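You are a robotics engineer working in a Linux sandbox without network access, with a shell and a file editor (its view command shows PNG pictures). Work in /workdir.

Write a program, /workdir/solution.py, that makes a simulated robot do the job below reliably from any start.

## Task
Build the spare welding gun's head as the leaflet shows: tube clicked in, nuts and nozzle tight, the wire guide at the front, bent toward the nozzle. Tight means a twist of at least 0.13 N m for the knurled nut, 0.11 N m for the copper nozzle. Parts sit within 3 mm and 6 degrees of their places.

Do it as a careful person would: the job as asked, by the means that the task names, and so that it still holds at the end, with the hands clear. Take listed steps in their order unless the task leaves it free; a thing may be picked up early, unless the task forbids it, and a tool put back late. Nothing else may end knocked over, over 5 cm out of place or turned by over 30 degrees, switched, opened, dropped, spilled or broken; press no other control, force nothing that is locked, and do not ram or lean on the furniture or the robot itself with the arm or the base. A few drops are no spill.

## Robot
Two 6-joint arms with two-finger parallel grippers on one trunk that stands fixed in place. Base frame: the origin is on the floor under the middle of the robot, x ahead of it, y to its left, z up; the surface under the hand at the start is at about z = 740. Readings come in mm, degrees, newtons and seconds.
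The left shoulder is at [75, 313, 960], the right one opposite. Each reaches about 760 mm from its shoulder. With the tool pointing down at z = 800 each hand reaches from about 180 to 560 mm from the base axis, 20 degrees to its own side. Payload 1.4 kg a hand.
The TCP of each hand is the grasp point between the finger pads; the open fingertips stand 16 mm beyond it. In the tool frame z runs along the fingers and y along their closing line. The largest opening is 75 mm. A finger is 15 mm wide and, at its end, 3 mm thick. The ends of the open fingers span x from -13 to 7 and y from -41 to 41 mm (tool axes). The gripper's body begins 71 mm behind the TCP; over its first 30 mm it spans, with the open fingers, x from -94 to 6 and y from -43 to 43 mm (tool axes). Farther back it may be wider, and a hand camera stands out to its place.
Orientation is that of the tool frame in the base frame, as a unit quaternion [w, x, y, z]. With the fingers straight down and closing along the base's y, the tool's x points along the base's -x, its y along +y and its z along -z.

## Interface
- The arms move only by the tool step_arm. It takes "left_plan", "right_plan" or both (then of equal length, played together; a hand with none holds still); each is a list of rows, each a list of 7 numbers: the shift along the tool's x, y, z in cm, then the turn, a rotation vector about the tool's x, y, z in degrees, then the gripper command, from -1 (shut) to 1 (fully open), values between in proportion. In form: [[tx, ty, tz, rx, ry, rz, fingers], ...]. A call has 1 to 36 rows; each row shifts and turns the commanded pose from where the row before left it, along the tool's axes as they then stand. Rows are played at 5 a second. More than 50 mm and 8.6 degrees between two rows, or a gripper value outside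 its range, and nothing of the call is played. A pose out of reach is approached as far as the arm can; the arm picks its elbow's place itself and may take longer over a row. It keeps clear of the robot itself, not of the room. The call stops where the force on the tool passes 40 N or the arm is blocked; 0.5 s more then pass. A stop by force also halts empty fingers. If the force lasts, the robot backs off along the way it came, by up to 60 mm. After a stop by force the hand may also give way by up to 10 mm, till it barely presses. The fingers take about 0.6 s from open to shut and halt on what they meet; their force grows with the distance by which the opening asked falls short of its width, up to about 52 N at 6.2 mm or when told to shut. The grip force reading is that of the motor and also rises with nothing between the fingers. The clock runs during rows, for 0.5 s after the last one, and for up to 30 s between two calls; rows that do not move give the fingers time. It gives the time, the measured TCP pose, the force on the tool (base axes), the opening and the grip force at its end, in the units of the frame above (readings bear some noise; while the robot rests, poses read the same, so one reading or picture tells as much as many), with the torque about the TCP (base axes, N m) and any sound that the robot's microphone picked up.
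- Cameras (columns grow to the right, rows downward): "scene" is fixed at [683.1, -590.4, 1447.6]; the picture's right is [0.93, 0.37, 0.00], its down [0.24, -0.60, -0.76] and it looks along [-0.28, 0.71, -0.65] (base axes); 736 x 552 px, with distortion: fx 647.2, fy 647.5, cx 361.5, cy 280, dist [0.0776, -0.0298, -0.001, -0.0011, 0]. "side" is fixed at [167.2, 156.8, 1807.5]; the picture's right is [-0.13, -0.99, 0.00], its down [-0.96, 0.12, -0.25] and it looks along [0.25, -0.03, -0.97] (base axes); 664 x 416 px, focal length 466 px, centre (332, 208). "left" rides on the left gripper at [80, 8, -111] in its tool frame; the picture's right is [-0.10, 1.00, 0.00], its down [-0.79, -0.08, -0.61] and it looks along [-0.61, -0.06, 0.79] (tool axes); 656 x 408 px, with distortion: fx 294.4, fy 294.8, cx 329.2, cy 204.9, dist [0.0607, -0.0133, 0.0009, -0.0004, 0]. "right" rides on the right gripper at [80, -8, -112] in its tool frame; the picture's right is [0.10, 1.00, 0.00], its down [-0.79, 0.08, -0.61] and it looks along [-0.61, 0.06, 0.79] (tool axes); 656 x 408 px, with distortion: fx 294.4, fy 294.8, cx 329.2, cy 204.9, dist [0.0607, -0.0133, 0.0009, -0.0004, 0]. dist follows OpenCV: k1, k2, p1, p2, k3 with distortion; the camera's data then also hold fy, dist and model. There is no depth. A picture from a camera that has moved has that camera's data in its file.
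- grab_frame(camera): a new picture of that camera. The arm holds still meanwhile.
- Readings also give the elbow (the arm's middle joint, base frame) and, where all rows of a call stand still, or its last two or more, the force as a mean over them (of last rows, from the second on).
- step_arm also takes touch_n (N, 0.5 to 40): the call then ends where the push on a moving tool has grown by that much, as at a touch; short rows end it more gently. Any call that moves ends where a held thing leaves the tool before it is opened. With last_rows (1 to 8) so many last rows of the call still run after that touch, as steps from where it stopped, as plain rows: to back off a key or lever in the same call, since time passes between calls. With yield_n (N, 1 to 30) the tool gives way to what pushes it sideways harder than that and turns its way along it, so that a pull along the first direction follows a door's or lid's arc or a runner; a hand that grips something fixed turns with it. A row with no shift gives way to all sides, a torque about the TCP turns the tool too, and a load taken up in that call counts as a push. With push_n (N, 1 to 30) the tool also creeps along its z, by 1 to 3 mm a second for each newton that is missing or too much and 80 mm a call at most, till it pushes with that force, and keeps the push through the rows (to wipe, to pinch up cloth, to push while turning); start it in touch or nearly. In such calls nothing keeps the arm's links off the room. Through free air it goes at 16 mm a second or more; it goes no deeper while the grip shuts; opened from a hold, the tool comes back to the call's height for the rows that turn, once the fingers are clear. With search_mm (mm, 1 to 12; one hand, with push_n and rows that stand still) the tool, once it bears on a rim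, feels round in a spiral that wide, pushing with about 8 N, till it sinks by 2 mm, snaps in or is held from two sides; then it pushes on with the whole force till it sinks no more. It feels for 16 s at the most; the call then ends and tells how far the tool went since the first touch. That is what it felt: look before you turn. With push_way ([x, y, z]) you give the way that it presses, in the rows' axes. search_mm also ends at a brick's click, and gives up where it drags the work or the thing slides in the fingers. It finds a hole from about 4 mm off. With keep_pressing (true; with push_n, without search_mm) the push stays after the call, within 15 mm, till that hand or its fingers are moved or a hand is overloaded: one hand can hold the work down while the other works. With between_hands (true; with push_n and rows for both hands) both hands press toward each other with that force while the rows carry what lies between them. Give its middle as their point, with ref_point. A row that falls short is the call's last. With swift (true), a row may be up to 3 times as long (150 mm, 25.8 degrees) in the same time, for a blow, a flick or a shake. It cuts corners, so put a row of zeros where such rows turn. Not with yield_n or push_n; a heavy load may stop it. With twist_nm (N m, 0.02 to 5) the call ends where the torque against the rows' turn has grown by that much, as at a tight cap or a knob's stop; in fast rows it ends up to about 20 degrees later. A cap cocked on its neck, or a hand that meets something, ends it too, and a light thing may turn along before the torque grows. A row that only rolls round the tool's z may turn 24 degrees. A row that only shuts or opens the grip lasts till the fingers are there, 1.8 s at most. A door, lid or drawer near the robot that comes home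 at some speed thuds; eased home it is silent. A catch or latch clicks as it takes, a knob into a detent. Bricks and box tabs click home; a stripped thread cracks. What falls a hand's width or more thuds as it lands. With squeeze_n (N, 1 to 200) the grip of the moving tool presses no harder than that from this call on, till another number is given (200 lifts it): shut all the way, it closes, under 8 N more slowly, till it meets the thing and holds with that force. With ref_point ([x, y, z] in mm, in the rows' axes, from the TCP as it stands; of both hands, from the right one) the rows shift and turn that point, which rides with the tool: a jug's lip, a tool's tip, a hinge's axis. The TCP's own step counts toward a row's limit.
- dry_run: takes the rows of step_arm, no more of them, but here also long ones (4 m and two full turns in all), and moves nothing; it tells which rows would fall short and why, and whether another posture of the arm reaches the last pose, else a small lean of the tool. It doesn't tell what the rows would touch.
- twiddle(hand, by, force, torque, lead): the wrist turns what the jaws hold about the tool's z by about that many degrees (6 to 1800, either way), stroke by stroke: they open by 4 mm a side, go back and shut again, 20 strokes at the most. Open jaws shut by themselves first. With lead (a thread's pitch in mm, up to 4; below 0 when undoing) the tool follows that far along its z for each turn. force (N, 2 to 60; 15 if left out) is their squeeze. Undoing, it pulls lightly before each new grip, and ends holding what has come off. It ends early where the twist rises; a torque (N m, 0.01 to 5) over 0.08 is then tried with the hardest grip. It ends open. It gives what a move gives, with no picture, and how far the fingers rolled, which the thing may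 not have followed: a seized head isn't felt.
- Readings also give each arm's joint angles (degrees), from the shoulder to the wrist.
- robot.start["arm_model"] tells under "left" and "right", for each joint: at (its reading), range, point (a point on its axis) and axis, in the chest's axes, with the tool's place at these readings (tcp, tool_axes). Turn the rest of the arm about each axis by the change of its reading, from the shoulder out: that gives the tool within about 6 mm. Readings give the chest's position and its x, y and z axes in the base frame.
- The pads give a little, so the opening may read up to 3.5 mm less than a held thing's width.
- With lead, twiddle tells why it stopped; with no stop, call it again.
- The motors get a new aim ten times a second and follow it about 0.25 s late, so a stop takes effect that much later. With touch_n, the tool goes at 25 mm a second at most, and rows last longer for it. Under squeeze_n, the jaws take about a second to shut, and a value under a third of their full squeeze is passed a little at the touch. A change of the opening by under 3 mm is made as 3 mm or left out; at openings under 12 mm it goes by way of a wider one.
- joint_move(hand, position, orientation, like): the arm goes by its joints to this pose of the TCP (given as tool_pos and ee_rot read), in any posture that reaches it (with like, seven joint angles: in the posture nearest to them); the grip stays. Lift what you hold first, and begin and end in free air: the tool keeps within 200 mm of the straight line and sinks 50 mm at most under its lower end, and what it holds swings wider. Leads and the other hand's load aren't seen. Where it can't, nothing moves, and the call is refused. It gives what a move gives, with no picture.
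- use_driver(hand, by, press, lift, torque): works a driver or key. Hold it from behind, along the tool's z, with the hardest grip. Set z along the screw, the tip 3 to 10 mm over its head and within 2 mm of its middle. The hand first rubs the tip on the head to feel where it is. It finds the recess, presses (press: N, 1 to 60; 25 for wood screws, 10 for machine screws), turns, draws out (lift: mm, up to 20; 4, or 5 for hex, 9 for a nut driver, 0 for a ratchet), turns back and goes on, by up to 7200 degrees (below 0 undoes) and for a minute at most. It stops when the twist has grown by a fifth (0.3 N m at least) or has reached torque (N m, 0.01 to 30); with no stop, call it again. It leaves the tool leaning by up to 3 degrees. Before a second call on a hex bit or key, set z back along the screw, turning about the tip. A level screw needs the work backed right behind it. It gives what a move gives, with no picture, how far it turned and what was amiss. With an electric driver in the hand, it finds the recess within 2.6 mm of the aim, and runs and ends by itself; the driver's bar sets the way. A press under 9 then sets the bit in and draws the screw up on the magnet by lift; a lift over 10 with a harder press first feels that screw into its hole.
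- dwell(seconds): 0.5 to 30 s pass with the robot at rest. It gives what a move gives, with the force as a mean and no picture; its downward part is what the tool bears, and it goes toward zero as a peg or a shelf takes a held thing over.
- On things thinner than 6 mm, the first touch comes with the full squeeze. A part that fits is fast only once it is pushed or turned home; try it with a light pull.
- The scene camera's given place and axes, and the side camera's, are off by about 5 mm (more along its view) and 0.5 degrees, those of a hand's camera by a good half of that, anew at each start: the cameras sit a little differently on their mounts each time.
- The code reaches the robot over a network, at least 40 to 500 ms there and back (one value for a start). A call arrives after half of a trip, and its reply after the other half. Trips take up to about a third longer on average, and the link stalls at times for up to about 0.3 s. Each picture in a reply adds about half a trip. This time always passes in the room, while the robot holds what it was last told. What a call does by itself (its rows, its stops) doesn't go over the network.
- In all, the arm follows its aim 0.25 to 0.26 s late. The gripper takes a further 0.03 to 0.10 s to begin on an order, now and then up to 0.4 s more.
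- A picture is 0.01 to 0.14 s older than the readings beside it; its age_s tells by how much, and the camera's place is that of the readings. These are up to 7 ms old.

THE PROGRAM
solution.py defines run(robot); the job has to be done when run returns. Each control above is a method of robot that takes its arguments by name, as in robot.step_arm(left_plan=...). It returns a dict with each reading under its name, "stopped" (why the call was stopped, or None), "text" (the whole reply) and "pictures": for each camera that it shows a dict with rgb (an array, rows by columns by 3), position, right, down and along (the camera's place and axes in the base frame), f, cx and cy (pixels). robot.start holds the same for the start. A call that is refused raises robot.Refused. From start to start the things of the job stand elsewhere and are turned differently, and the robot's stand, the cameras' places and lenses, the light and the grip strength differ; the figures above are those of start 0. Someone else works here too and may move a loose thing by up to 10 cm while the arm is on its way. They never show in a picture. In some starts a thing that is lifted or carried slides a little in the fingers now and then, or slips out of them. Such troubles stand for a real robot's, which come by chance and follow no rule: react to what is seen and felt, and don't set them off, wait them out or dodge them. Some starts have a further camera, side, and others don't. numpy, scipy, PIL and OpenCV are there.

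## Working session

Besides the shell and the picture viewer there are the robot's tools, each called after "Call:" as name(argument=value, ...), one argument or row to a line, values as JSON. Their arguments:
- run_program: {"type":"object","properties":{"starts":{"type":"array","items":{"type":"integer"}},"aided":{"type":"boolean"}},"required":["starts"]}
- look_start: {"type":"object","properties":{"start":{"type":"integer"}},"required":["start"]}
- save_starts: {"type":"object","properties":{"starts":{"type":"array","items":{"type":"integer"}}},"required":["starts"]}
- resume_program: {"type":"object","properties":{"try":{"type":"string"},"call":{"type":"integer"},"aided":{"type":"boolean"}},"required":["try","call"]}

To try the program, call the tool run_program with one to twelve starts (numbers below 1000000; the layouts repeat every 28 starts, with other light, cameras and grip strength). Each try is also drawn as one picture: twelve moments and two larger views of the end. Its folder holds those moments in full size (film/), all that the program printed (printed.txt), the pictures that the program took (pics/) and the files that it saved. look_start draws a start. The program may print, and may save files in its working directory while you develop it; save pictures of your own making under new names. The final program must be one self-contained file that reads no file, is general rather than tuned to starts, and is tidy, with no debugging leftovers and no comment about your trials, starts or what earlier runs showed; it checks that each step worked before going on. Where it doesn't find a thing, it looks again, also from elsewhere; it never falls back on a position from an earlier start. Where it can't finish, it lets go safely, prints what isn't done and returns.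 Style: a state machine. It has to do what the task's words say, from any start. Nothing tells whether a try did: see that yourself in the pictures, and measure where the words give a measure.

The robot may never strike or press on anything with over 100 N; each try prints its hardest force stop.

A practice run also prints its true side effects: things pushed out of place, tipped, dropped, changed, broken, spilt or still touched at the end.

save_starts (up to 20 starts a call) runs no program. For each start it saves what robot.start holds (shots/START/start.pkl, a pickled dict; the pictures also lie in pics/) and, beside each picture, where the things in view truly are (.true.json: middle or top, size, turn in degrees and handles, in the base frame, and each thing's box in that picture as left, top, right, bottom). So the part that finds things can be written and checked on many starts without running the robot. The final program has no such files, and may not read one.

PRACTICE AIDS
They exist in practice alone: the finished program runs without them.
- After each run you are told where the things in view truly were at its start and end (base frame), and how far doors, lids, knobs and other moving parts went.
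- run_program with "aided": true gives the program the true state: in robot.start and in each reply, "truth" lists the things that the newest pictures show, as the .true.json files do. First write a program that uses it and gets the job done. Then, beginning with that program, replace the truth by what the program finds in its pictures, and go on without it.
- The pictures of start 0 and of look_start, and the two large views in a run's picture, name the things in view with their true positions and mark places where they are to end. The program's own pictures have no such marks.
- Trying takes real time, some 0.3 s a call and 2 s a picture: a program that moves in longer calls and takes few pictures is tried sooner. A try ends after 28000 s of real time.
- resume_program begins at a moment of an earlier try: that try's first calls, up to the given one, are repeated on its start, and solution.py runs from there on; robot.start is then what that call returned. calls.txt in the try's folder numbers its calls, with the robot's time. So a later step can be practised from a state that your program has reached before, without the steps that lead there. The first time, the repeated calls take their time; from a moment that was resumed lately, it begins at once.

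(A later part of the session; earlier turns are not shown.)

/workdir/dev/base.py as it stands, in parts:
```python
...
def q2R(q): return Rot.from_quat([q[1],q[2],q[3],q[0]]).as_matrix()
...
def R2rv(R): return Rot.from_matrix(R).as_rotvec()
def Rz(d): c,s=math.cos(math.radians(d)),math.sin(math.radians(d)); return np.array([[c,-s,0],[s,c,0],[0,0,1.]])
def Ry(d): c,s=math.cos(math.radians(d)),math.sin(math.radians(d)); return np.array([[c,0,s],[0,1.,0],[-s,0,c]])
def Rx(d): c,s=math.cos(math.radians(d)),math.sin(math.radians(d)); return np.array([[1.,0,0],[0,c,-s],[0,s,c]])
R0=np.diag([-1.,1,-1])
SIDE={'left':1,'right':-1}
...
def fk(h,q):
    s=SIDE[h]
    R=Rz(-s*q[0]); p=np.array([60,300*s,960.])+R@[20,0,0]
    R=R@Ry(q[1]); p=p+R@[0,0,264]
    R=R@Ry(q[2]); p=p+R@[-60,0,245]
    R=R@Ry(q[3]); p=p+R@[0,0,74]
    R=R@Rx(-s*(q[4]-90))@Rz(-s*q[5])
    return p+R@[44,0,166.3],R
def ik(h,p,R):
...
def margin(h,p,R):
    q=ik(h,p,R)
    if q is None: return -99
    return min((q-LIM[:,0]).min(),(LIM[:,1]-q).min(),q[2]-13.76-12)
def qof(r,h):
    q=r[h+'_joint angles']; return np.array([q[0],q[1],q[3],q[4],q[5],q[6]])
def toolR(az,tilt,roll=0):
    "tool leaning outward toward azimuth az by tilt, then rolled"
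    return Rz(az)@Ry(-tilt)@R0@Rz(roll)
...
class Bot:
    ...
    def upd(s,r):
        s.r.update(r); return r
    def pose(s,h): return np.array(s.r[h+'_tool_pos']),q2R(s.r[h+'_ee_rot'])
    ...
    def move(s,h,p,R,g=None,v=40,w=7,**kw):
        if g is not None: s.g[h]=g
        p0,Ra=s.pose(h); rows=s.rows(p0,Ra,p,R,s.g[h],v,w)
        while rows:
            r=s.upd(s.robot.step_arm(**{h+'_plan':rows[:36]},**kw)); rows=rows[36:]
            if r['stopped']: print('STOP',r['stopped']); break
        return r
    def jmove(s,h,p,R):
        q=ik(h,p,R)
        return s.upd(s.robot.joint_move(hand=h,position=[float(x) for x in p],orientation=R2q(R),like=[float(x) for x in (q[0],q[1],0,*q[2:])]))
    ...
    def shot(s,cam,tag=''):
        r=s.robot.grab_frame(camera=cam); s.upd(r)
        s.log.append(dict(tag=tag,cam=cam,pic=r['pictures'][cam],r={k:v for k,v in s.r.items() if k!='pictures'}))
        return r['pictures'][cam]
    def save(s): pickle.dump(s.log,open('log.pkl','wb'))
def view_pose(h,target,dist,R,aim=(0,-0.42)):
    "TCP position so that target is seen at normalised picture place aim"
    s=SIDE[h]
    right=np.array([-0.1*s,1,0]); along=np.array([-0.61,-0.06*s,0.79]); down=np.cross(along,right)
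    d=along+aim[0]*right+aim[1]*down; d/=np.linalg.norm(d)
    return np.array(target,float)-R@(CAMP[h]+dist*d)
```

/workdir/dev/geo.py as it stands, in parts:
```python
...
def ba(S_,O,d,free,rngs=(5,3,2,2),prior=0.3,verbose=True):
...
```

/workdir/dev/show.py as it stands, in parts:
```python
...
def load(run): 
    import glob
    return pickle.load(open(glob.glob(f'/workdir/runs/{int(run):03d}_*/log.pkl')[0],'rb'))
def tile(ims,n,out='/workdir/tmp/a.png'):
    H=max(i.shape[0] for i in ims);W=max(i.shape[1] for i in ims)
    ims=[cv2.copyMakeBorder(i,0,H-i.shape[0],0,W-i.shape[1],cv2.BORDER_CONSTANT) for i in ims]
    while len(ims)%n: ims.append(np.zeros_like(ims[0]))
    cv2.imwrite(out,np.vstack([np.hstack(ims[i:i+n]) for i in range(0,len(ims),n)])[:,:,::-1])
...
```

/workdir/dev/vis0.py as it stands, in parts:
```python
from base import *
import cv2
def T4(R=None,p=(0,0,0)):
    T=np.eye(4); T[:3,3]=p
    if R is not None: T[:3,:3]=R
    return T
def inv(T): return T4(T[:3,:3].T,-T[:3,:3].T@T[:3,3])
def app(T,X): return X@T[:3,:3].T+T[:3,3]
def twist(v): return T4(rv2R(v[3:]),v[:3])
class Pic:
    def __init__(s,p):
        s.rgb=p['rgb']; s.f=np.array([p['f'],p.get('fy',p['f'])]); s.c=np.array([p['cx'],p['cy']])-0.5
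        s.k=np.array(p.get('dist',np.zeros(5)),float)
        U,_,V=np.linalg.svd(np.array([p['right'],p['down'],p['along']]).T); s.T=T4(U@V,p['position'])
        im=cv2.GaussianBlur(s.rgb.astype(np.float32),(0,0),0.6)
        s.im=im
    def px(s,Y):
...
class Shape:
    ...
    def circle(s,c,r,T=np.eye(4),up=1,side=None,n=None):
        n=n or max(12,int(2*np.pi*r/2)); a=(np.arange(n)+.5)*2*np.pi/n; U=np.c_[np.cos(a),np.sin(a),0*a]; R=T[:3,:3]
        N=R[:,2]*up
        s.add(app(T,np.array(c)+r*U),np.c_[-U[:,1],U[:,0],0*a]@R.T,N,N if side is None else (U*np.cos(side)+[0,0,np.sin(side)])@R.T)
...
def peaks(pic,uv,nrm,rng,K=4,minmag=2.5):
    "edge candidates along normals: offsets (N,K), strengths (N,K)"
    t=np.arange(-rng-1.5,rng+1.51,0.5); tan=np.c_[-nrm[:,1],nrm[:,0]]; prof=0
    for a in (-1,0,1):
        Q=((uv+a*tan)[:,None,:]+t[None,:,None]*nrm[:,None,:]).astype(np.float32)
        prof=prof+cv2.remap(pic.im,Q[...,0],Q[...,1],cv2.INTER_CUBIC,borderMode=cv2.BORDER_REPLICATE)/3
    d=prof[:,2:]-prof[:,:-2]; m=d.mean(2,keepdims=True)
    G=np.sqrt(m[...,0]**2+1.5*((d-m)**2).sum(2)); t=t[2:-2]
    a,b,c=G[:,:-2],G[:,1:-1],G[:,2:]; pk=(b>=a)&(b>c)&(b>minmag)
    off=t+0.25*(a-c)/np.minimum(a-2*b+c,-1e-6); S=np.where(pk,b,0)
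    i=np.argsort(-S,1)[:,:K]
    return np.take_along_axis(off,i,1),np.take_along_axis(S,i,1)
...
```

View /workdir/tmp/a.png

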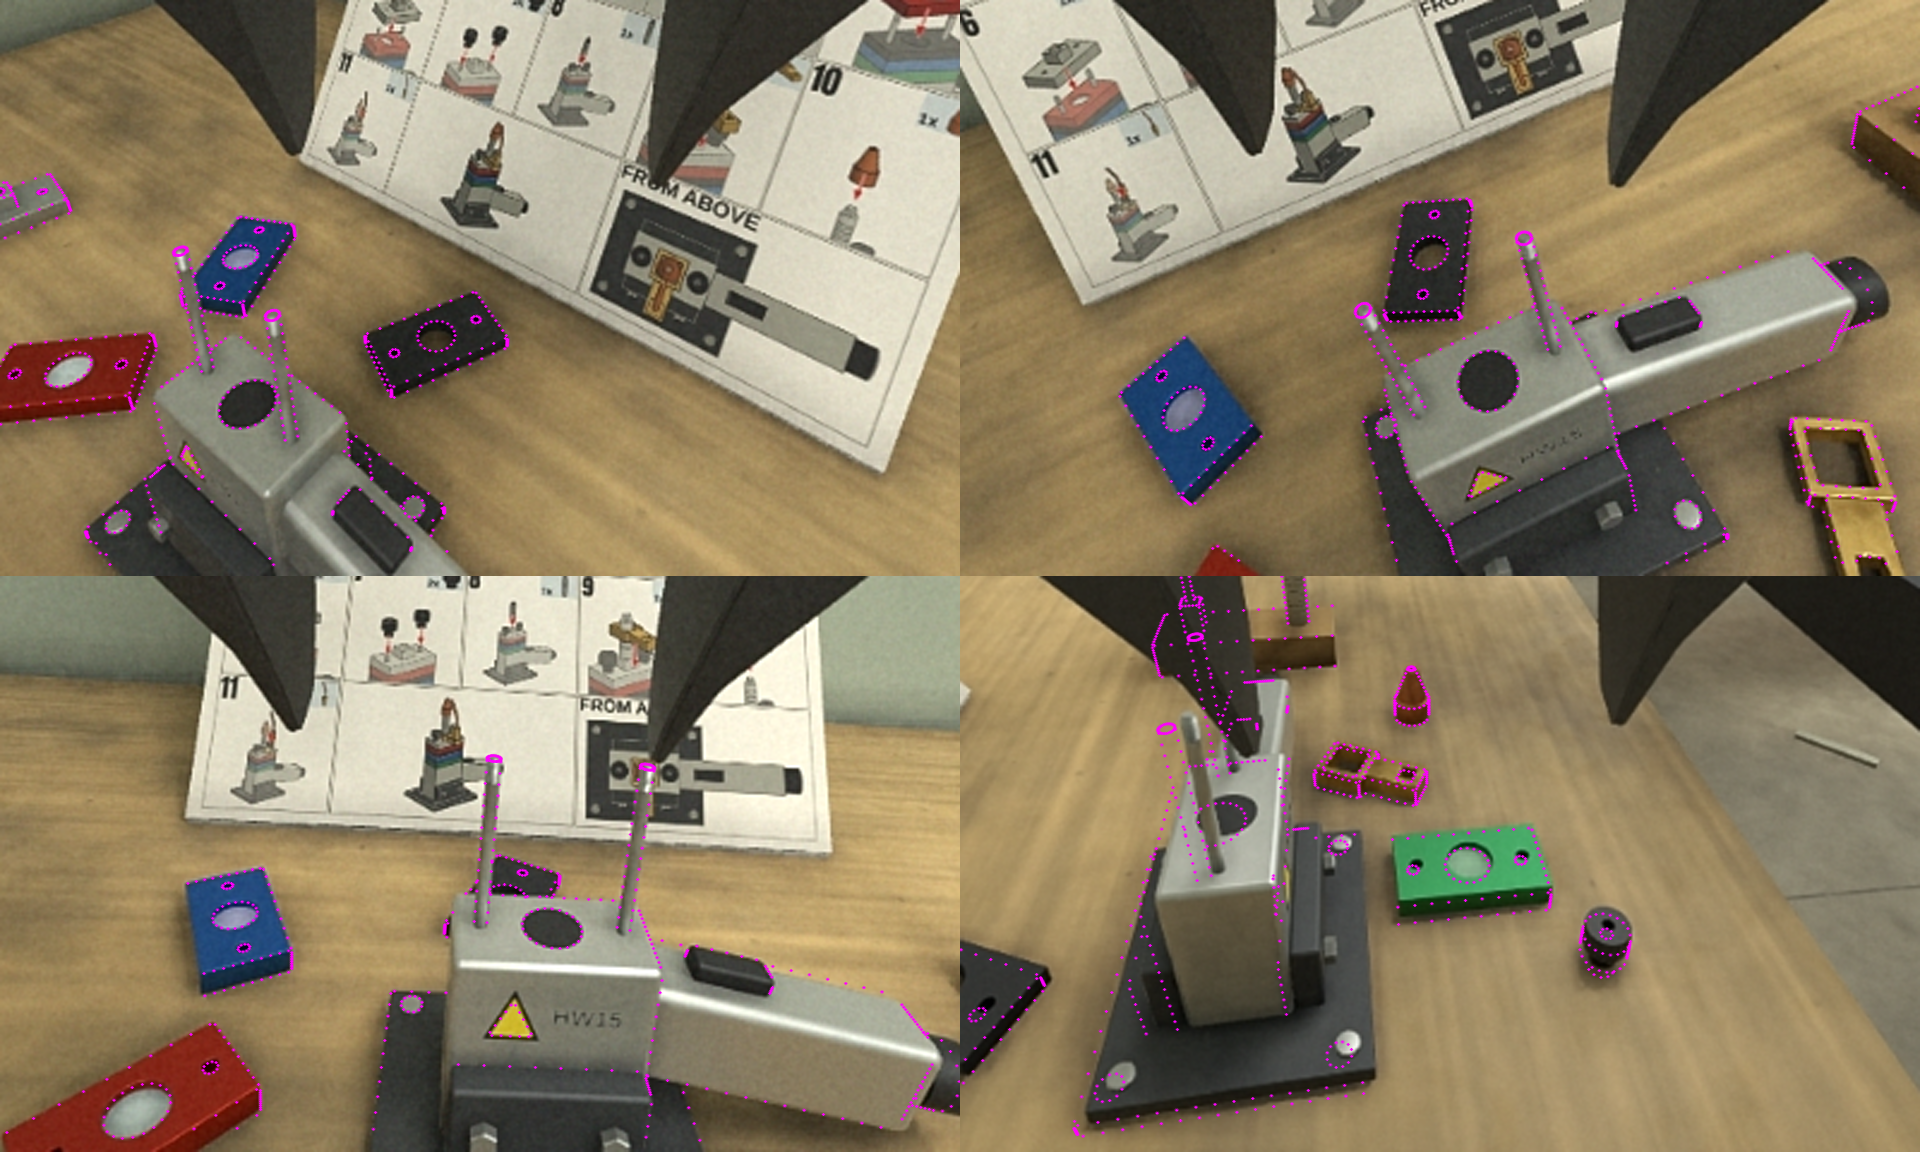

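```bash
cd /workdir/dev; python3 - <<'E'
s=open('vis0.py').read()
s=s.replace("im=cv2.GaussianBlur(s.rgb.astype(np.float32),(0,0),0.6)\n        s.im=im","s.im=cv2.GaussianBlur((s.rgb.astype(np.float32)/128)**GAMMA*128,(0,0),0.6)")
s=s.replace("import cv2\n","import cv2\nGAMMA=float(os.environ.get('GAMMA',1))\n")
s=s.replace("S=np.where(pk,b,0)\n","S=np.where(pk,b,0)\n")
s=s.replace("    a,b,c=G[:,:-2],G[:,1:-1],G[:,2:]; pk=(b>=a)&(b>c)&(b>minmag)\n    off=t+0.25*(a-c)/np.minimum(a-2*b+c,-1e-6); S=np.where(pk,b,0)",
"    a,b,c=G[:,:-2],G[:,1:-1],G[:,2:]; mag=b/(GAMMA*(np.maximum(prof[:,2:-2].mean(2),4)/128)**(1-1/GAMMA)); pk=(b>=a)&(b>c)&(mag>minmag)\n    off=t+0.25*(a-c)/np.minimum(a-2*b+c,-1e-6); S=np.where(pk,mag,0)")
open('vis0.py','w').write(s)
E
cat > kinfit.py <<'E'
from geo import *
from scipy.optimize import least_squares
def frames(h,q):
    s=SIDE[h]; o=[]
    R=Rz(-s*q[0]); p=np.array([60,300*s,960.]); o.append((p,np.array([0,0,-s]))); p=p+R@[20,0,0]; o.append((p,R[:,1]))
    R=R@Ry(q[1]); c1=p+R@[0,0,132]; p=p+R@[0,0,264]; o.append((p,R[:,1]))
    R=R@Ry(q[2]); c2=p+R@[-55,0,125]; p=p+R@[-60,0,245]; o.append((p,R[:,1]))
    R=R@Ry(q[3]); c3=p+R@[-30,0,60]; p=p+R@[0,0,74]; o.append((p,-s*R[:,0]))
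    R=R@Rx(-s*(q[4]-90)); c4=p; R=R@Rz(-s*q[5]); o.append((p,-s*R[:,2])); c5=p+R@[8,0,65]
    return o,[(1,1.47,c1),(2,.98,c2),(3,.47,c3),(4,.4,c4),(5,.8,c5)]
def grav(h,q):
    o,M=frames(h,q)
    return np.array([sum(np.cross(c-p,[0,0,-9.81e-3*m])@a for k,m,c in M if k>=j) for j,(p,a) in enumerate(o)])
NOM={h:None for h in SIDE}
for h,s in SIDE.items():
    r=np.array([-.0970*s,.9953,0]);a=np.array([-.6085,-.0593*s,.7913]); r/=np.linalg.norm(r); a-=r*(a@r); a/=np.linalg.norm(a)
    NOM[h]=T4(np.c_[r,np.cross(a,r),a],[80,8*s,-111.5])
def cam(h,q,x):
    p,R=fk(h,q+x[:6]+x[6:12]*grav(h,q)); return T4(R,p)@NOM[h]@twist(x[12:18]*[1,1,1,.01745,.01745,.01745])
def qfine(l):
    h=l['cam']; return ik(h,np.array(l['r'][h+'_tool_pos']),q2R(l['r'][h+'_ee_rot']))
def err(T,T0):
    "error of the point at the fingertips and of rotation"
    X=np.array([0,-20,140.]); return np.r_[app(T,X)-app(T0,X),np.degrees(R2rv(T[:3,:3]@T0[:3,:3].T))]
def fit(h,S,sig=(.5,.5,.5,.15,.15,.15)):
    def f(x): return np.concatenate([x[:6]/3,x[6:12]/2,x[12:15]/3,x[15:]/.4]+[err(l['T'],cam(h,qof(l['r'],h),x))/sig for l in S])
    return least_squares(f,np.zeros(18),loss='cauchy',f_scale=2).x
E
cat > c3.py <<'E'
from kinfit import *
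from show import *
L,O,d=pickle.load(open('/workdir/tmp/B6.pkl','rb')); S=[l for l in L if 'T' in l]
for l in S: l['P']=Pic(l['pic'])
for it in range(2):
  for h in SIDE:
    Sh=[l for l in S if l['cam']==h]; x=fit(h,Sh)
    for l in Sh:
        T=cam(h,qof(l['r'],h),x); e=err(l['T'],T)
        if np.abs(e[:3]).max()>3 or np.abs(e[3:]).max()>.8: l['T']=T; print('reset',np.round(e,1))
  ba(S,O,d,[],(8,6,4,3,2,1.5),verbose=False)
ba(S,O,d,[k for k in d if k not in ('ph','tz0','wz0','zh')],(2,2,1.5,1.5))
print([(n[:5],np.round(v[[0,1,3]],1).tolist()) for n,v in O])
for l in S: del l['P']
pickle.dump((L,O,d),open(f'/workdir/tmp/B6_{GAMMA}.pkl','wb'))
E
(GAMMA=1 python3 c3.py > ../tmp/o1 & GAMMA=2.2 python3 c3.py > ../tmp/o2; wait); cat ../tmp/o1; tail -3 ../tmp/o2
```

```text
reset [ 0.8  1.4  0.9  0.1  0.5 -1. ]
reset [-5.4 -3.8  3.   0.9 -0.7  0.4]
reset [ 1.1 -0.  -0.   0.2  0.6 -0.9]
reset [-2.3 -4.   2.7  0.5 -1.   0.4]
reset [ 1.3 -0.3  0.5 -0.2  0.6 -1.1]
reset [ 2.8 -1.3 -1.6 -0.1 -0.9  0.8]
reset [-1.5  2.6 -1.  -0.7 -1.2  0.4]
reset [ 2.8  3.  -2.1 -0.4  0.1 -0.3]
reset [-5.  -0.7  0.3  0.7 -0.3  0.6]
reset [ 0.   3.2  1.4  0.1  0.3 -0.5]
reset [-2.7 -3.8 -1.   0.1 -0.3  0. ]
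reset [ 3.5 -1.5  3.8 -0.1  0.2 -0.2]
reset [ 0.6 -0.6  3.8  0.1 -0.1 -0.2]
reset [ 0.1  3.1  2.8  0.1 -0.   0.2]
reset [-2.6  0.8 -3.7 -0.4 -1.2  1. ]
reset [ 3.  -4.  -2.3 -0.2 -0.6  1. ]
reset [ 1.4  3.8 -1.4 -0.6 -0.2 -0.3]
reset [ 0.9 -3.1 -0.1  0.1 -0.1  0.4]
reset [ 1.1 -5.   0.3  0.3 -0.2  0.3]
reset [ 0.7 -0.6  3.2  0.2 -0.2 -0.3]
{'bx': 59.94, 'by': 50.02, 'bz': 7.23, 'sx': 50.21, 'sy': 40.29, 'sr': 4.64, 'sz': 9.31, 'jx': 33.55, 'jy': 31.79, 'jz': 41.3, 'jr': 0.04, 'hx': 36.27, 'hy': 20.32, 'hz': 82.3, 'hr': 3.82, 'dr': 10.81, 'st': 26.1, 'str': 2.4, 'stz': 147.4, 'ga': 11.2, 'gz': 70.49, 'gh': 37.63, 'gw': 14.82, 'gl': 109.56, 'gr': 3.27, 't0': 16.07, 't1': 45.78, 'tw': 5.72, 'th': 7.31, 'cr': 12.8, 'cl': 13.93, 'cz': 19.48, 'yx': -13.98, 'yz0': 53.95, 'yz1': 69.45, 'yw': 7.44, 'px': 36.01, 'py': 19.89, 'pz': 11.43, 'sealz': 8.4, 'phr': 2.67, 'lr': 10.88, 'slr': 10.81, 'bo': 9.48, 'boz': 23.54, 'bor': 6.09, 'nr': 9.75, 'nz': 20.66, 'nz0': 9.49, 'nr0': 5.94, 'nhr': 2.51, 'zr': 10.88, 'z1': 13.47, 'zr1': 10.76, 'zr2': 1.85, 'z2': 36.36, 'aw': 13.75, 'ai': 10.05, 'az': 11.47, 'al': 45.16, 'abw': 8.85, 'as_': 36.09, 'asw': 4.31, 'tr': 7.4, 'tz1': 62.78, 'tr2': 4.78, 'tz2': 69.58, 'wx': 6.16, 'wy': 6.22, 'wz1': 37.76, 'wr': 2.55, 'wz2': 66.48, 'wa': 29.93, 'wl': 41.36, 'kx': 21.85, 'ky': 60.2, 'kz': 25.56}
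{'gun.trig': 0.08, 'gun.jaw': 0.3, 'gun.base': 0.13, 'gun.screw': 0.13, 'gun.body': 0.14, 'gun.grip': 0.48, 'gun.cap': 0.3, 'gun.stud': 0.27, 'gun.sign': 0.09, 'gun.disc': 0.07, 'collim.plate': 0.09, 'collim.mid': 0.23, 'collim.hole': 0.12, 'focus .plate': 0.12, 'focus .mid': 0.15, 'focus .hole': 0.1, 'seal f.plate': 0.09, 'seal f.mid': 0.11, 'seal f.hole': 0.1, 'cover .plate': 0.11, 'cover .mid': 0.26, 'cover .hole': 0.11, 'front .plate': 0.2, 'front .mid': 0.19, 'front .hole': 0.14, 'guide .': 0.17, 'knurle.': 0.15, 'wire g.': 0.28, 'scale .': 0.19, 'block.': 0.11, 'copper.': 0.14}
[('gun', [499.1, -82.4, -89.7]), ('colli', [397.9, -112.2, -0.4]), ('focus', [591.5, 60.5, -154.8]), ('seal ', [620.2, -78.8, 154.8]), ('cover', [485.0, 61.5, -47.2]), ('front', [524.4, 230.6, 168.4]), ('guide', [454.0, -193.9, -116.3]), ('wire ', [555.4, -333.2, -89.4]), ('knurl', [372.6, 47.5, 120.0]), ('knurl', [347.3, -61.9, -91.0]), ('scale', [485.1, -333.6, -90.0]), ('block', [520.1, -333.2, -89.9]), ('coppe', [411.8, -247.2, -96.0])]
{'bx': 60.03, 'by': 50.07, 'bz': 7.45, 'sx': 50.16, 'sy': 40.28, 'sr': 4.5, 'sz': 9.41, 'jx': 33.51, 'jy': 31.76, 'jz': 41.26, 'jr': -0.28, 'hx': 36.22, 'hy': 20.27, 'hz': 82.38, 'hr': 3.94, 'dr': 10.96, 'st': 26.1, 'str': 2.44, 'stz': 147.48, 'ga': 11.33, 'gz': 70.76, 'gh': 37.46, 'gw': 14.87, 'gl': 109.44, 'gr': 3.29, 't0': 15.96, 't1': 45.94, 'tw': 5.85, 'th': 7.27, 'cr': 12.97, 'cl': 14.3, 'cz': 19.38, 'yx': -13.97, 'yz0': 54.1, 'yz1': 69.21, 'yw': 7.3, 'px': 36.09, 'py': 20.04, 'pz': 11.75, 'sealz': 8.76, 'phr': 2.92, 'lr': 10.79, 'slr': 10.89, 'bo': 9.46, 'boz': 23.79, 'bor': 6.25, 'nr': 9.9, 'nz': 20.76, 'nz0': 9.51, 'nr0': 6.12, 'nhr': 2.74, 'zr': 10.97, 'z1': 13.68, 'zr1': 10.77, 'zr2': 1.98, 'z2': 36.51, 'aw': 13.7, 'ai': 10.19, 'az': 11.55, 'al':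 45.15, 'abw': 8.78, 'as_': 36.05, 'asw': 4.52, 'tr': 7.44, 'tz1': 62.92, 'tr2': 4.78, 'tz2': 69.63, 'wx': 6.14, 'wy': 6.31, 'wz1': 37.7, 'wr': 2.56, 'wz2': 65.96, 'wa': 29.48, 'wl': 42.02, 'kx': 21.83, 'ky': 60.25, 'kz': 25.71}
{'gun.trig': 0.08, 'gun.sign': 0.11, 'gun.jaw': 0.33, 'gun.disc': 0.07, 'gun.grip': 0.49, 'gun.cap': 0.32, 'gun.body': 0.17, 'gun.stud': 0.28, 'gun.base': 0.14, 'gun.screw': 0.15, 'collim.hole': 0.15, 'collim.plate': 0.15, 'collim.mid': 0.3, 'focus .hole': 0.11, 'focus .plate': 0.15, 'focus .mid': 0.17, 'seal f.hole': 0.11, 'seal f.plate': 0.11, 'seal f.mid': 0.13, 'cover .hole': 0.12, 'cover .plate': 0.17, 'cover .mid': 0.21, 'front .hole': 0.12, 'front .plate': 0.2, 'front .mid': 0.19, 'guide .': 0.19, 'knurle.': 0.15, 'wire g.': 0.32, 'scale .': 0.19, 'block.': 0.12, 'copper.': 0.16}
[('gun', [499.0, -82.3, -89.7]), ('colli', [397.8, -112.1, -0.4]), ('focus', [591.2, 60.4, -154.8]), ('seal ', [619.9, -78.8, 154.7]), ('cover', [484.9, 61.4, -47.2]), ('front', [524.1, 230.2, 168.6]), ('guide', [453.8, -193.8, -116.3]), ('wire ', [555.1, -333.1, -88.8]), ('knurl', [372.6, 47.5, 120.0]), ('knurl', [347.3, -61.8, -91.0]), ('scale', [485.0, -333.4, -90.0]), ('block', [519.9, -333.1, -89.8]), ('coppe', [411.8, -247.1, -96.0])]
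```

```bash
cd /workdir/dev; sed -i "s/os.environ.get('GAMMA',1)/os.environ.get('GAMMA',2.2)/" vis0.py; cat > c4.py <<'E'
from kinfit import *
import matplotlib; matplotlib.use('Agg'); import matplotlib.pyplot as plt
L,O,d=pickle.load(open('/workdir/tmp/B6_2.2.pkl','rb')); S=[l for l in L if 'T' in l]
fig,ax=plt.subplots(4,6,figsize=(20,11))
for hi,h in enumerate(SIDE):
    Sh=[l for l in S if l['cam']==h]; x=fit(h,Sh); print(h,np.round(x,2))
    M=NOM[h]@twist(x[12:18]*[1,1,1,.01745,.01745,.01745]); Q=[];D=[];G=[]
    for l in Sh:
        T=l['T']@inv(M); q=qof(l['r'],h); Q.append(q); D.append(ik(h,T[:3,3],T[:3,:3])-q); G.append(grav(h,q))
    Q,D,G=map(np.array,(Q,D,G)); dq=np.vstack([np.zeros(6),np.diff(Q,axis=0)])
    for j in range(6):
        ax[2*hi,j].scatter(Q[:,j],D[:,j],c=np.sign(dq[:,j])*(np.abs(dq[:,j])>2),cmap='brg'); ax[2*hi,j].set_title(f'{h} j{j} vs q')
        ax[2*hi+1,j].scatter(G[:,j],D[:,j],c=Q[:,j]); ax[2*hi+1,j].set_title('vs grav')
plt.tight_layout(); plt.savefig('/workdir/tmp/a.png',dpi=80)
E
python3 c4.py
```

```text
Traceback (most recent call last):
  File "/workdir/dev/c4.py", line 2, in <module>
    import matplotlib; matplotlib.use('Agg'); import matplotlib.pyplot as plt
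    ^^^^^^^^^^^^^^^^^
ModuleNotFoundError: No module named 'matplotlib'
```

View /workdir/tmp/a.png

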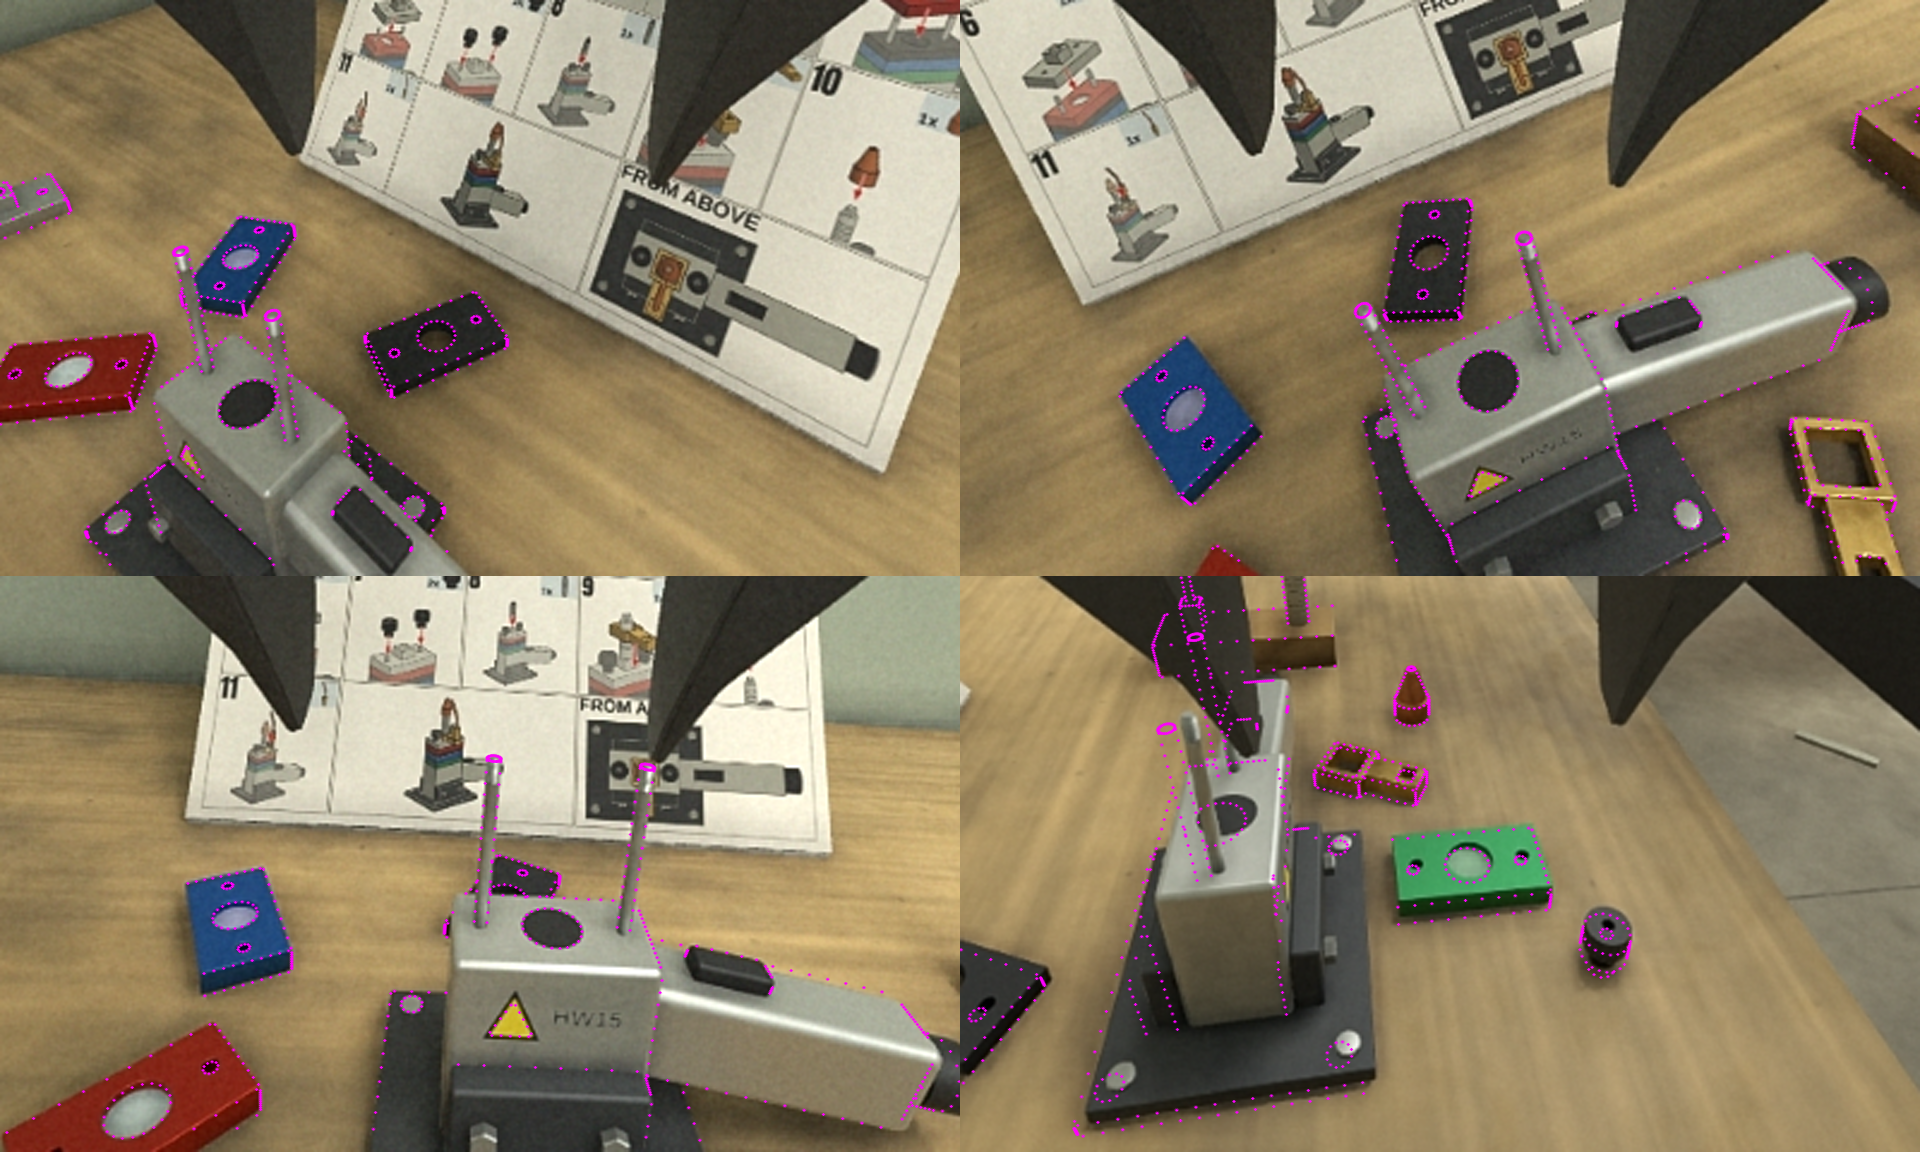

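```bash
cd /workdir/dev; cat >> show.py <<'E'
def plot(x,y,c=None,title='',W=300,H=220,line=False):
    im=np.full((H,W,3),255,np.uint8); x=np.asarray(x,float); y=np.asarray(y,float)
    x0,x1,y0,y1=x.min(),x.max()+1e-6,y.min(),y.max()+1e-6
    P=np.c_[30+(x-x0)/(x1-x0)*(W-40),H-18-(y-y0)/(y1-y0)*(H-40)].astype(int)
    if line: cv2.polylines(im,[P.astype(np.int32)],False,(160,160,160),1)
    for i,p in enumerate(P): cv2.circle(im,tuple(int(v) for v in p),2 if line else 3,(0,0,0) if c is None else {1:(220,0,0),-1:(0,0,255),0:(0,160,0)}[int(c[i])],-1)
    for t,p in ((title,(60,12)),(f'{y1:.2f}',(0,22)),(f'{y0:.2f}',(0,H-18)),(f'{x0:.1f}',(25,H-3)),(f'{x1:.1f}',(W-40,H-3))): cv2.putText(im,t,p,0,.38,(0,0,0),1)
    cv2.rectangle(im,(0,0),(W-1,H-1),(0,0,0)); return im
E
cat > c4.py <<'E'
from kinfit import *
from show import *
L,O,d=pickle.load(open('/workdir/tmp/B6_2.2.pkl','rb')); S=[l for l in L if 'T' in l]
ims=[]
for hi,h in enumerate(SIDE):
    Sh=[l for l in S if l['cam']==h]; x=fit(h,Sh); print(h,np.round(x,2))
    M=NOM[h]@twist(x[12:18]*[1,1,1,.01745,.01745,.01745]); Q=[];D=[];G=[]
    for l in Sh:
        T=l['T']@inv(M); q=qof(l['r'],h); Q.append(q); D.append(ik(h,T[:3,3],T[:3,:3])-q); G.append(grav(h,q))
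    Q,D,G=map(np.array,(Q,D,G)); dq=np.vstack([np.zeros(6),np.diff(Q,axis=0)]); c=np.sign(dq)*(np.abs(dq)>2)
    ims+=[plot(Q[:,j],D[:,j],c[:,j],f'{h} j{j} vs q') for j in range(6)]+[plot(G[:,j],D[:,j],c[:,j],'vs grav') for j in range(6)]
tile(ims,6)
E
python3 c4.py
```

```text
left [-1.01  3.35 -4.86  4.3   0.14 -1.45 -0.   -0.11  0.41 -0.42  0.12 -1.77
 -1.14 -0.36 -2.73  0.06 -0.31 -0.13]
right [-0.73  0.45 -6.22  1.62 -1.02 -0.71  0.    0.02  0.97 -0.97  0.    0.7
 -1.52 -0.25 -5.21 -0.07 -0.07  0.  ]
```

View /workdir/tmp/a.png

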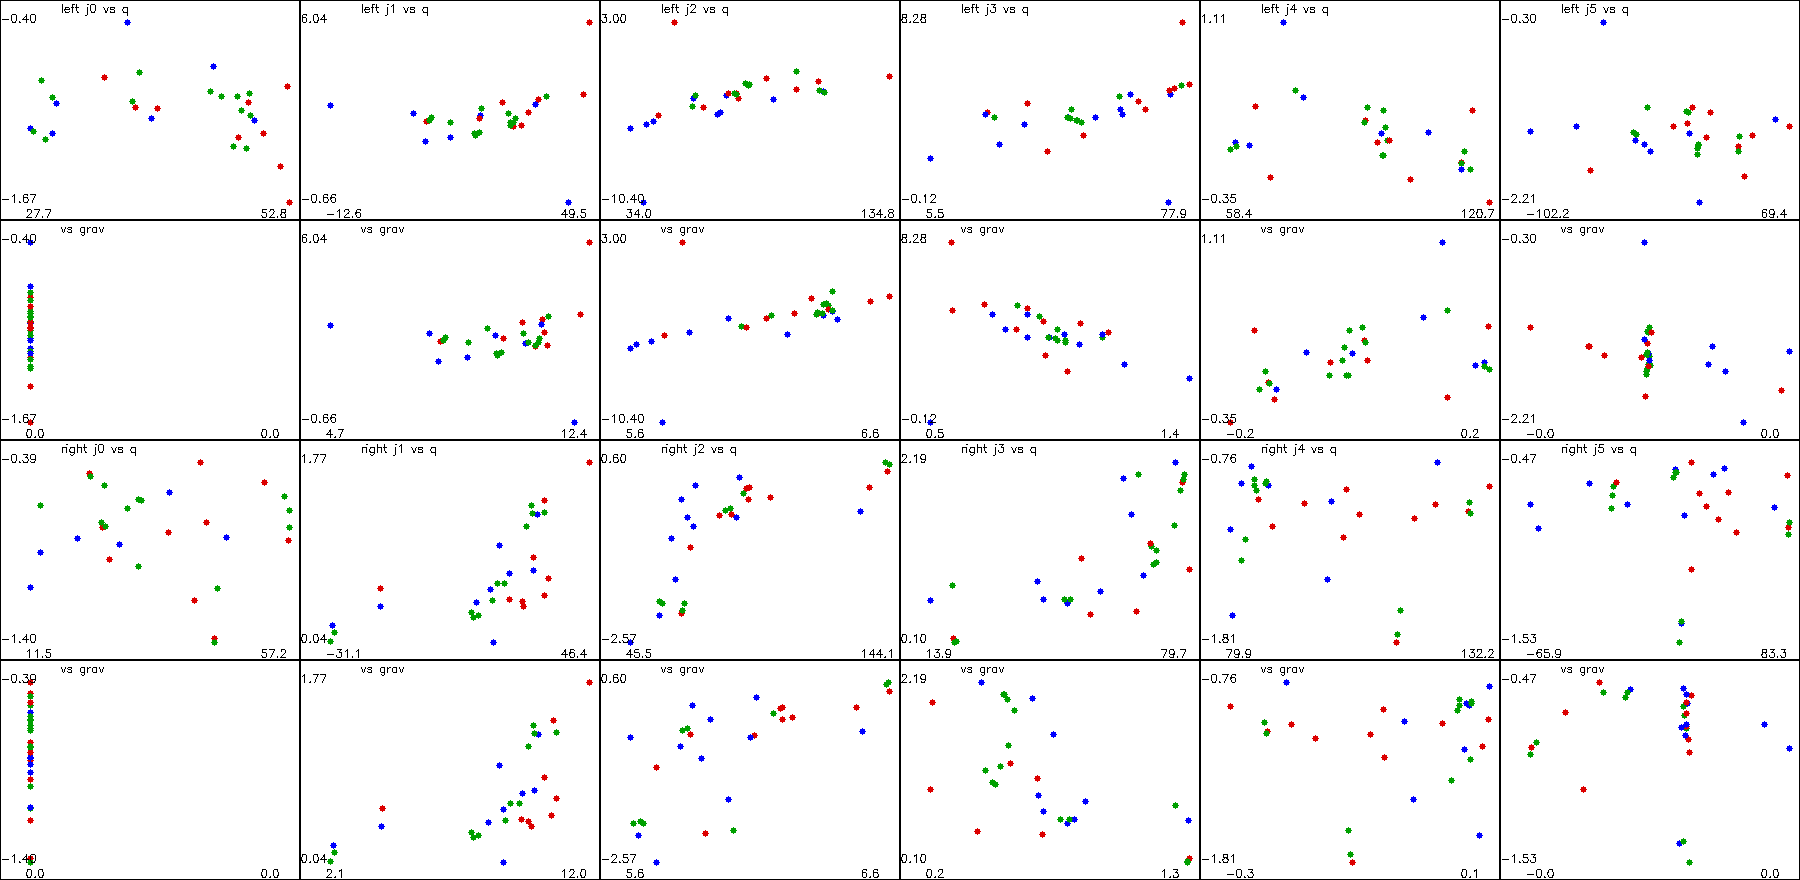

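```bash
cd /workdir/dev; cat > c5.py <<'E'
from kinfit import *
L,O,d=pickle.load(open('/workdir/tmp/B6_2.2.pkl','rb')); S=[l for l in L if 'T' in l]
sc=np.array([1,1,1,.01745,.01745,.01745])
def fk2(h,q,dl):
    s=SIDE[h]
    R=Rz(-s*q[0]); p=np.array([60,300*s,960.])+R@[20,0,0]
    R=R@Ry(q[1]); p=p+R@[0,0,264+dl[0]]
    R=R@Ry(q[2]); p=p+R@[-60,0,245+dl[1]]
    R=R@Ry(q[3]); p=p+R@[0,0,74+dl[2]]
    R=R@Rx(-s*(q[4]-90))@Rz(-s*q[5])
    return p+R@[44,0,166.3],R
blocks=dict(off=(6,3),grav=(6,1),camt=(3,3),camr=(3,.4),camR=(3,4),base=(6,np.array([8,8,8,1.5,1.5,1.5])),link=(3,4),gain=(6,.02),bl=(6,.5),sin=(12,1),gs=(6,.5),wt=(3,10))
def model(h,l,P):
    q=l['q']; z=lambda k:P.get(k,np.zeros(blocks[k][0])); s=z('sin')
    p,R=fk2(h,q+z('off')+z('grav')*l['g']+z('gain')*q+z('bl')*l['dir']+z('gs')*np.tanh(l['g']/.03)+s[:6]*np.sin(np.radians(q))+s[6:]*np.cos(np.radians(q)),z('link'))
    B=T4(None,[60,300*SIDE[h],920])
    return T4(None,z('wt'))@B@twist(z('base')*sc)@inv(B)@T4(R,p)@NOM[h]@twist(np.r_[z('camt'),z('camr')+z('camR')]*sc)
for h in SIDE:
    Sh=[l for l in S if l['cam']==h]; q0=None
    for l in Sh:
        l['q']=qfine(l); l['g']=grav(h,l['q']); l['dir']=np.zeros(6) if q0 is None else np.tanh((l['q']-q0)); q0=l['q']
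    print(h,[int(l['n']) for l in Sh])
    for use in ('off grav camt camr','off grav camt camr camR','off grav camt camr base','off grav camt camr link','off grav camt camr gain','off grav camt camr bl','off grav camt camr sin','off grav camt camr gs','camt camr camR base','off grav camt camr camR base link gain'):
        use=use.split(); n=sum(blocks[k][0] for k in use)
        def un(x):
            P={};i=0
            for k in use: P[k]=x[i:i+blocks[k][0]]*blocks[k][1]; i+=blocks[k][0]
            return P
        def E(x): P=un(x); return np.array([err(l['T'],model(h,l,P)) for l in Sh])
        r=least_squares(lambda x:np.r_[x,(E(x)/[.5,.5,.5,.15,.15,.15]).ravel()],np.zeros(n),loss='cauchy',f_scale=2)
        e=E(r.x); print(' '.join(use[4:] if 'off' in use else use),round(r.cost),np.round(np.median(np.abs(e),0)*1.48,2))
        if r.cost<150: print('    ',{k:np.round(v,2).tolist() for k,v in un(r.x).items()})
E
python3 c5.py
```

```text
left [711, 684, 723, 622, 715, 547, 579, 690, 665, 689, 660, 667, 157, 484, 479, 464, 524, 451, 322, 671, 396, 758, 261, 331, 623, 625, 631, 700, 543, 336]
 179 [0.82 1.   0.91 0.29 0.13 0.19]
camR 179 [0.82 1.01 0.91 0.29 0.13 0.19]
base 122 [0.61 1.19 0.41 0.1  0.11 0.15]
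     {'off': [-0.16, 0.95, -0.74, 4.01, -0.01, -0.62], 'grav': [0.0, -0.01, 0.03, 0.07, 1.44, -0.3], 'camt': [-2.19, -1.58, -3.49], 'camr': [0.02, -0.02, 0.09], 'base': [12.32, 0.3, -3.12, -0.08, -0.56, 0.04]}
link 146 [0.77 0.74 0.84 0.16 0.13 0.17]
     {'off': [-1.0, 1.46, -0.77, 3.89, 0.16, -1.45], 'grav': [-0.0, -0.02, -0.08, 0.15, 0.91, -0.25], 'camt': [-1.37, -3.47, -1.19], 'camr': [-0.06, -0.25, -0.09], 'link': [1.73, 4.09, -0.45]}
gain 172 [0.82 1.08 0.65 0.29 0.13 0.17]
bl 171 [0.83 0.85 0.62 0.29 0.15 0.18]
sin 169 [0.79 0.96 0.61 0.25 0.1  0.2 ]
gs 177 [0.78 0.94 0.9  0.28 0.16 0.17]
camt camr camR base 360 [2.27 1.86 2.62 0.36 0.43 0.19]
camR base link gain 106 [0.43 1.01 0.5  0.09 0.1  0.13]
     {'off': [-0.72, -0.46, 0.49, 4.77, -0.07, 0.14], 'grav': [-0.0, -0.04, -0.0, 0.24, 0.22, 0.13], 'camt': [-0.37, -3.53, -1.24], 'camr': [-0.0, -0.0, 0.01], 'camR': [-0.01, -0.48, 0.68], 'base': [10.16, 1.92, -3.67, 0.47, 0.02, 0.18], 'link': [1.55, 3.55, 1.1], 'gain': [0.02, 0.0, -0.01, -0.01, 0.0, 0.0]}
right [648, 631, 648, 574, 492, 483, 596, 516, 606, 611, 593, 702, 542, 575, 437, 599, 691, 711, 691, 594, 659, 504, 526, 484, 497, 477, 545, 497, 552, 497]
 152 [1.1  0.75 1.08 0.14 0.13 0.26]
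camR 152 [1.1  0.75 1.08 0.14 0.13 0.26]
base 85 [0.59 0.76 0.45 0.08 0.09 0.19]
     {'off': [-0.17, 0.72, -1.62, 1.11, -1.55, 0.03], 'grav': [-0.0, 0.02, 0.28, -0.18, 0.62, -0.16], 'camt': [-0.43, 0.18, -5.86], 'camr': [-0.11, -0.22, -0.14], 'base': [5.68, -4.75, -0.93, -0.15, -0.9, -0.04]}
link 134 [0.95 0.66 1.15 0.12 0.14 0.23]
     {'off': [-0.73, -0.55, 0.2, 1.05, -1.06, -0.7], 'grav': [-0.0, 0.03, 0.05, 0.02, 0.36, 0.14], 'camt': [-1.64, -1.67, -4.16], 'camr': [-0.2, -0.08, 0.0], 'link': [2.53, 2.84, 0.85]}
gain 141 [0.82 0.66 1.18 0.1  0.11 0.19]
     {'off': [-0.8, -0.46, -3.14, 0.79, -0.64, -0.69], 'grav': [-0.0, 0.13, 0.24, -0.17, -0.72, 0.1], 'camt': [-1.63, -0.72, -4.3], 'camr': [-0.14, -0.11, -0.02], 'gain': [0.0, -0.01, 0.01, 0.01, -0.0, 0.0]}
bl 148 [1.09 0.92 1.01 0.13 0.09 0.27]
     {'off': [-0.74, 0.48, -5.33, 1.59, -1.05, -0.71], 'grav': [-0.0, 0.01, 0.82, -0.81, -0.06, 0.04], 'camt': [-1.44, -0.27, -5.03], 'camr': [-0.14, -0.07, -0.0], 'bl': [-0.01, 0.01, 0.07, 0.01, -0.09, -0.02]}
sin 137 [0.9  0.78 0.88 0.1  0.17 0.19]
     {'off': [-0.29, 0.82, -2.83, 0.94, -0.81, -0.75], 'grav': [-0.0, 0.03, 0.28, 0.29, -0.65, 0.04], 'camt': [-1.62, -0.69, -4.2], 'camr': [-0.15, -0.12, -0.03], 'sin': [-0.11, 0.39, 0.75, 0.75, -0.28, 0.04, -0.46, -0.69, -1.09, -0.85, 0.32, 0.06]}
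gs 152 [1.1  0.76 1.08 0.13 0.13 0.26]
camt camr camR base 298 [0.87 1.11 3.98 0.59 0.21 0.29]
camR base link gain 74 [0.44 0.73 0.5  0.08 0.06 0.15]
     {'off': [-0.28, 0.39, -0.16, 0.33, -1.32, -0.23], 'grav': [0.0, 0.05, -0.04, 0.38, 0.23, 0.1], 'camt': [-0.07, -1.93, -3.59], 'camr': [-0.0, -0.0, 0.0], 'camR': [-0.17, -0.37, 0.03], 'base': [4.04, -5.38, 1.82, -0.17, -0.95, -0.07], 'link': [0.1, 1.59, -0.61], 'gain': [0.0, 0.0, 0.01, 0.01, -0.0, 0.0]}
```

```bash
cd /workdir/dev
cat > e3.py <<'E'
def run(robot):
    b=Bot(robot)
    np.set_printoptions(precision=2,suppress=True,linewidth=200)
    b.jmove('right',np.array([300,-330,1000.]),R0)
    # right camera looks at left gripper
    C=np.array([380,60,960.])
    R=toolR(75,55,0); pr=view_pose('right',C+[0,0,40],340,R,(0,-.38)); print(pr,margin('right',pr,R))
    b.jmove('left',C,toolR(-37,0,0)); b.jmove('right',pr,R)
    for roll,g in ((0,1),(45,1),(-50,1),(-100,1),(100,-1),(20,-1)):
        b.move('left',C,toolR(-37,0,roll),g=g); b.upd(robot.dwell(seconds=.5)); b.shot('right','grip')
    b.move('left',C,toolR(-37,0,0),g=1)
    b.jmove('right',np.array([300,-330,1000.]),R0)
    # small steps
    h='left'; P=np.array([480,20,930.]); R=toolR(-33,35,0); b.jmove(h,P,R)
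    p,Rm=b.pose(h); print('jmove err',p-P,np.degrees(R2rv(Rm@R.T)))
    b.upd(robot.dwell(seconds=1)); p,Rm=b.pose(h); print('dwell err',p-P)
    for ax in range(3):
        out=[]
        for sg in [1]*6+[-1]*12+[1]*6:
            d=np.zeros(3); d[ax]=sg*1.0
            b.upd(robot.step_arm(left_plan=[[*(R.T@d/10).tolist(),0,0,0,1]]))
            out.append(b.pose(h)[0]-P)
        print('axis',ax); print(np.array(out).T)
    b.save()
E
cat base.py e3.py > ../solution.py
```

```text
(no output)
```

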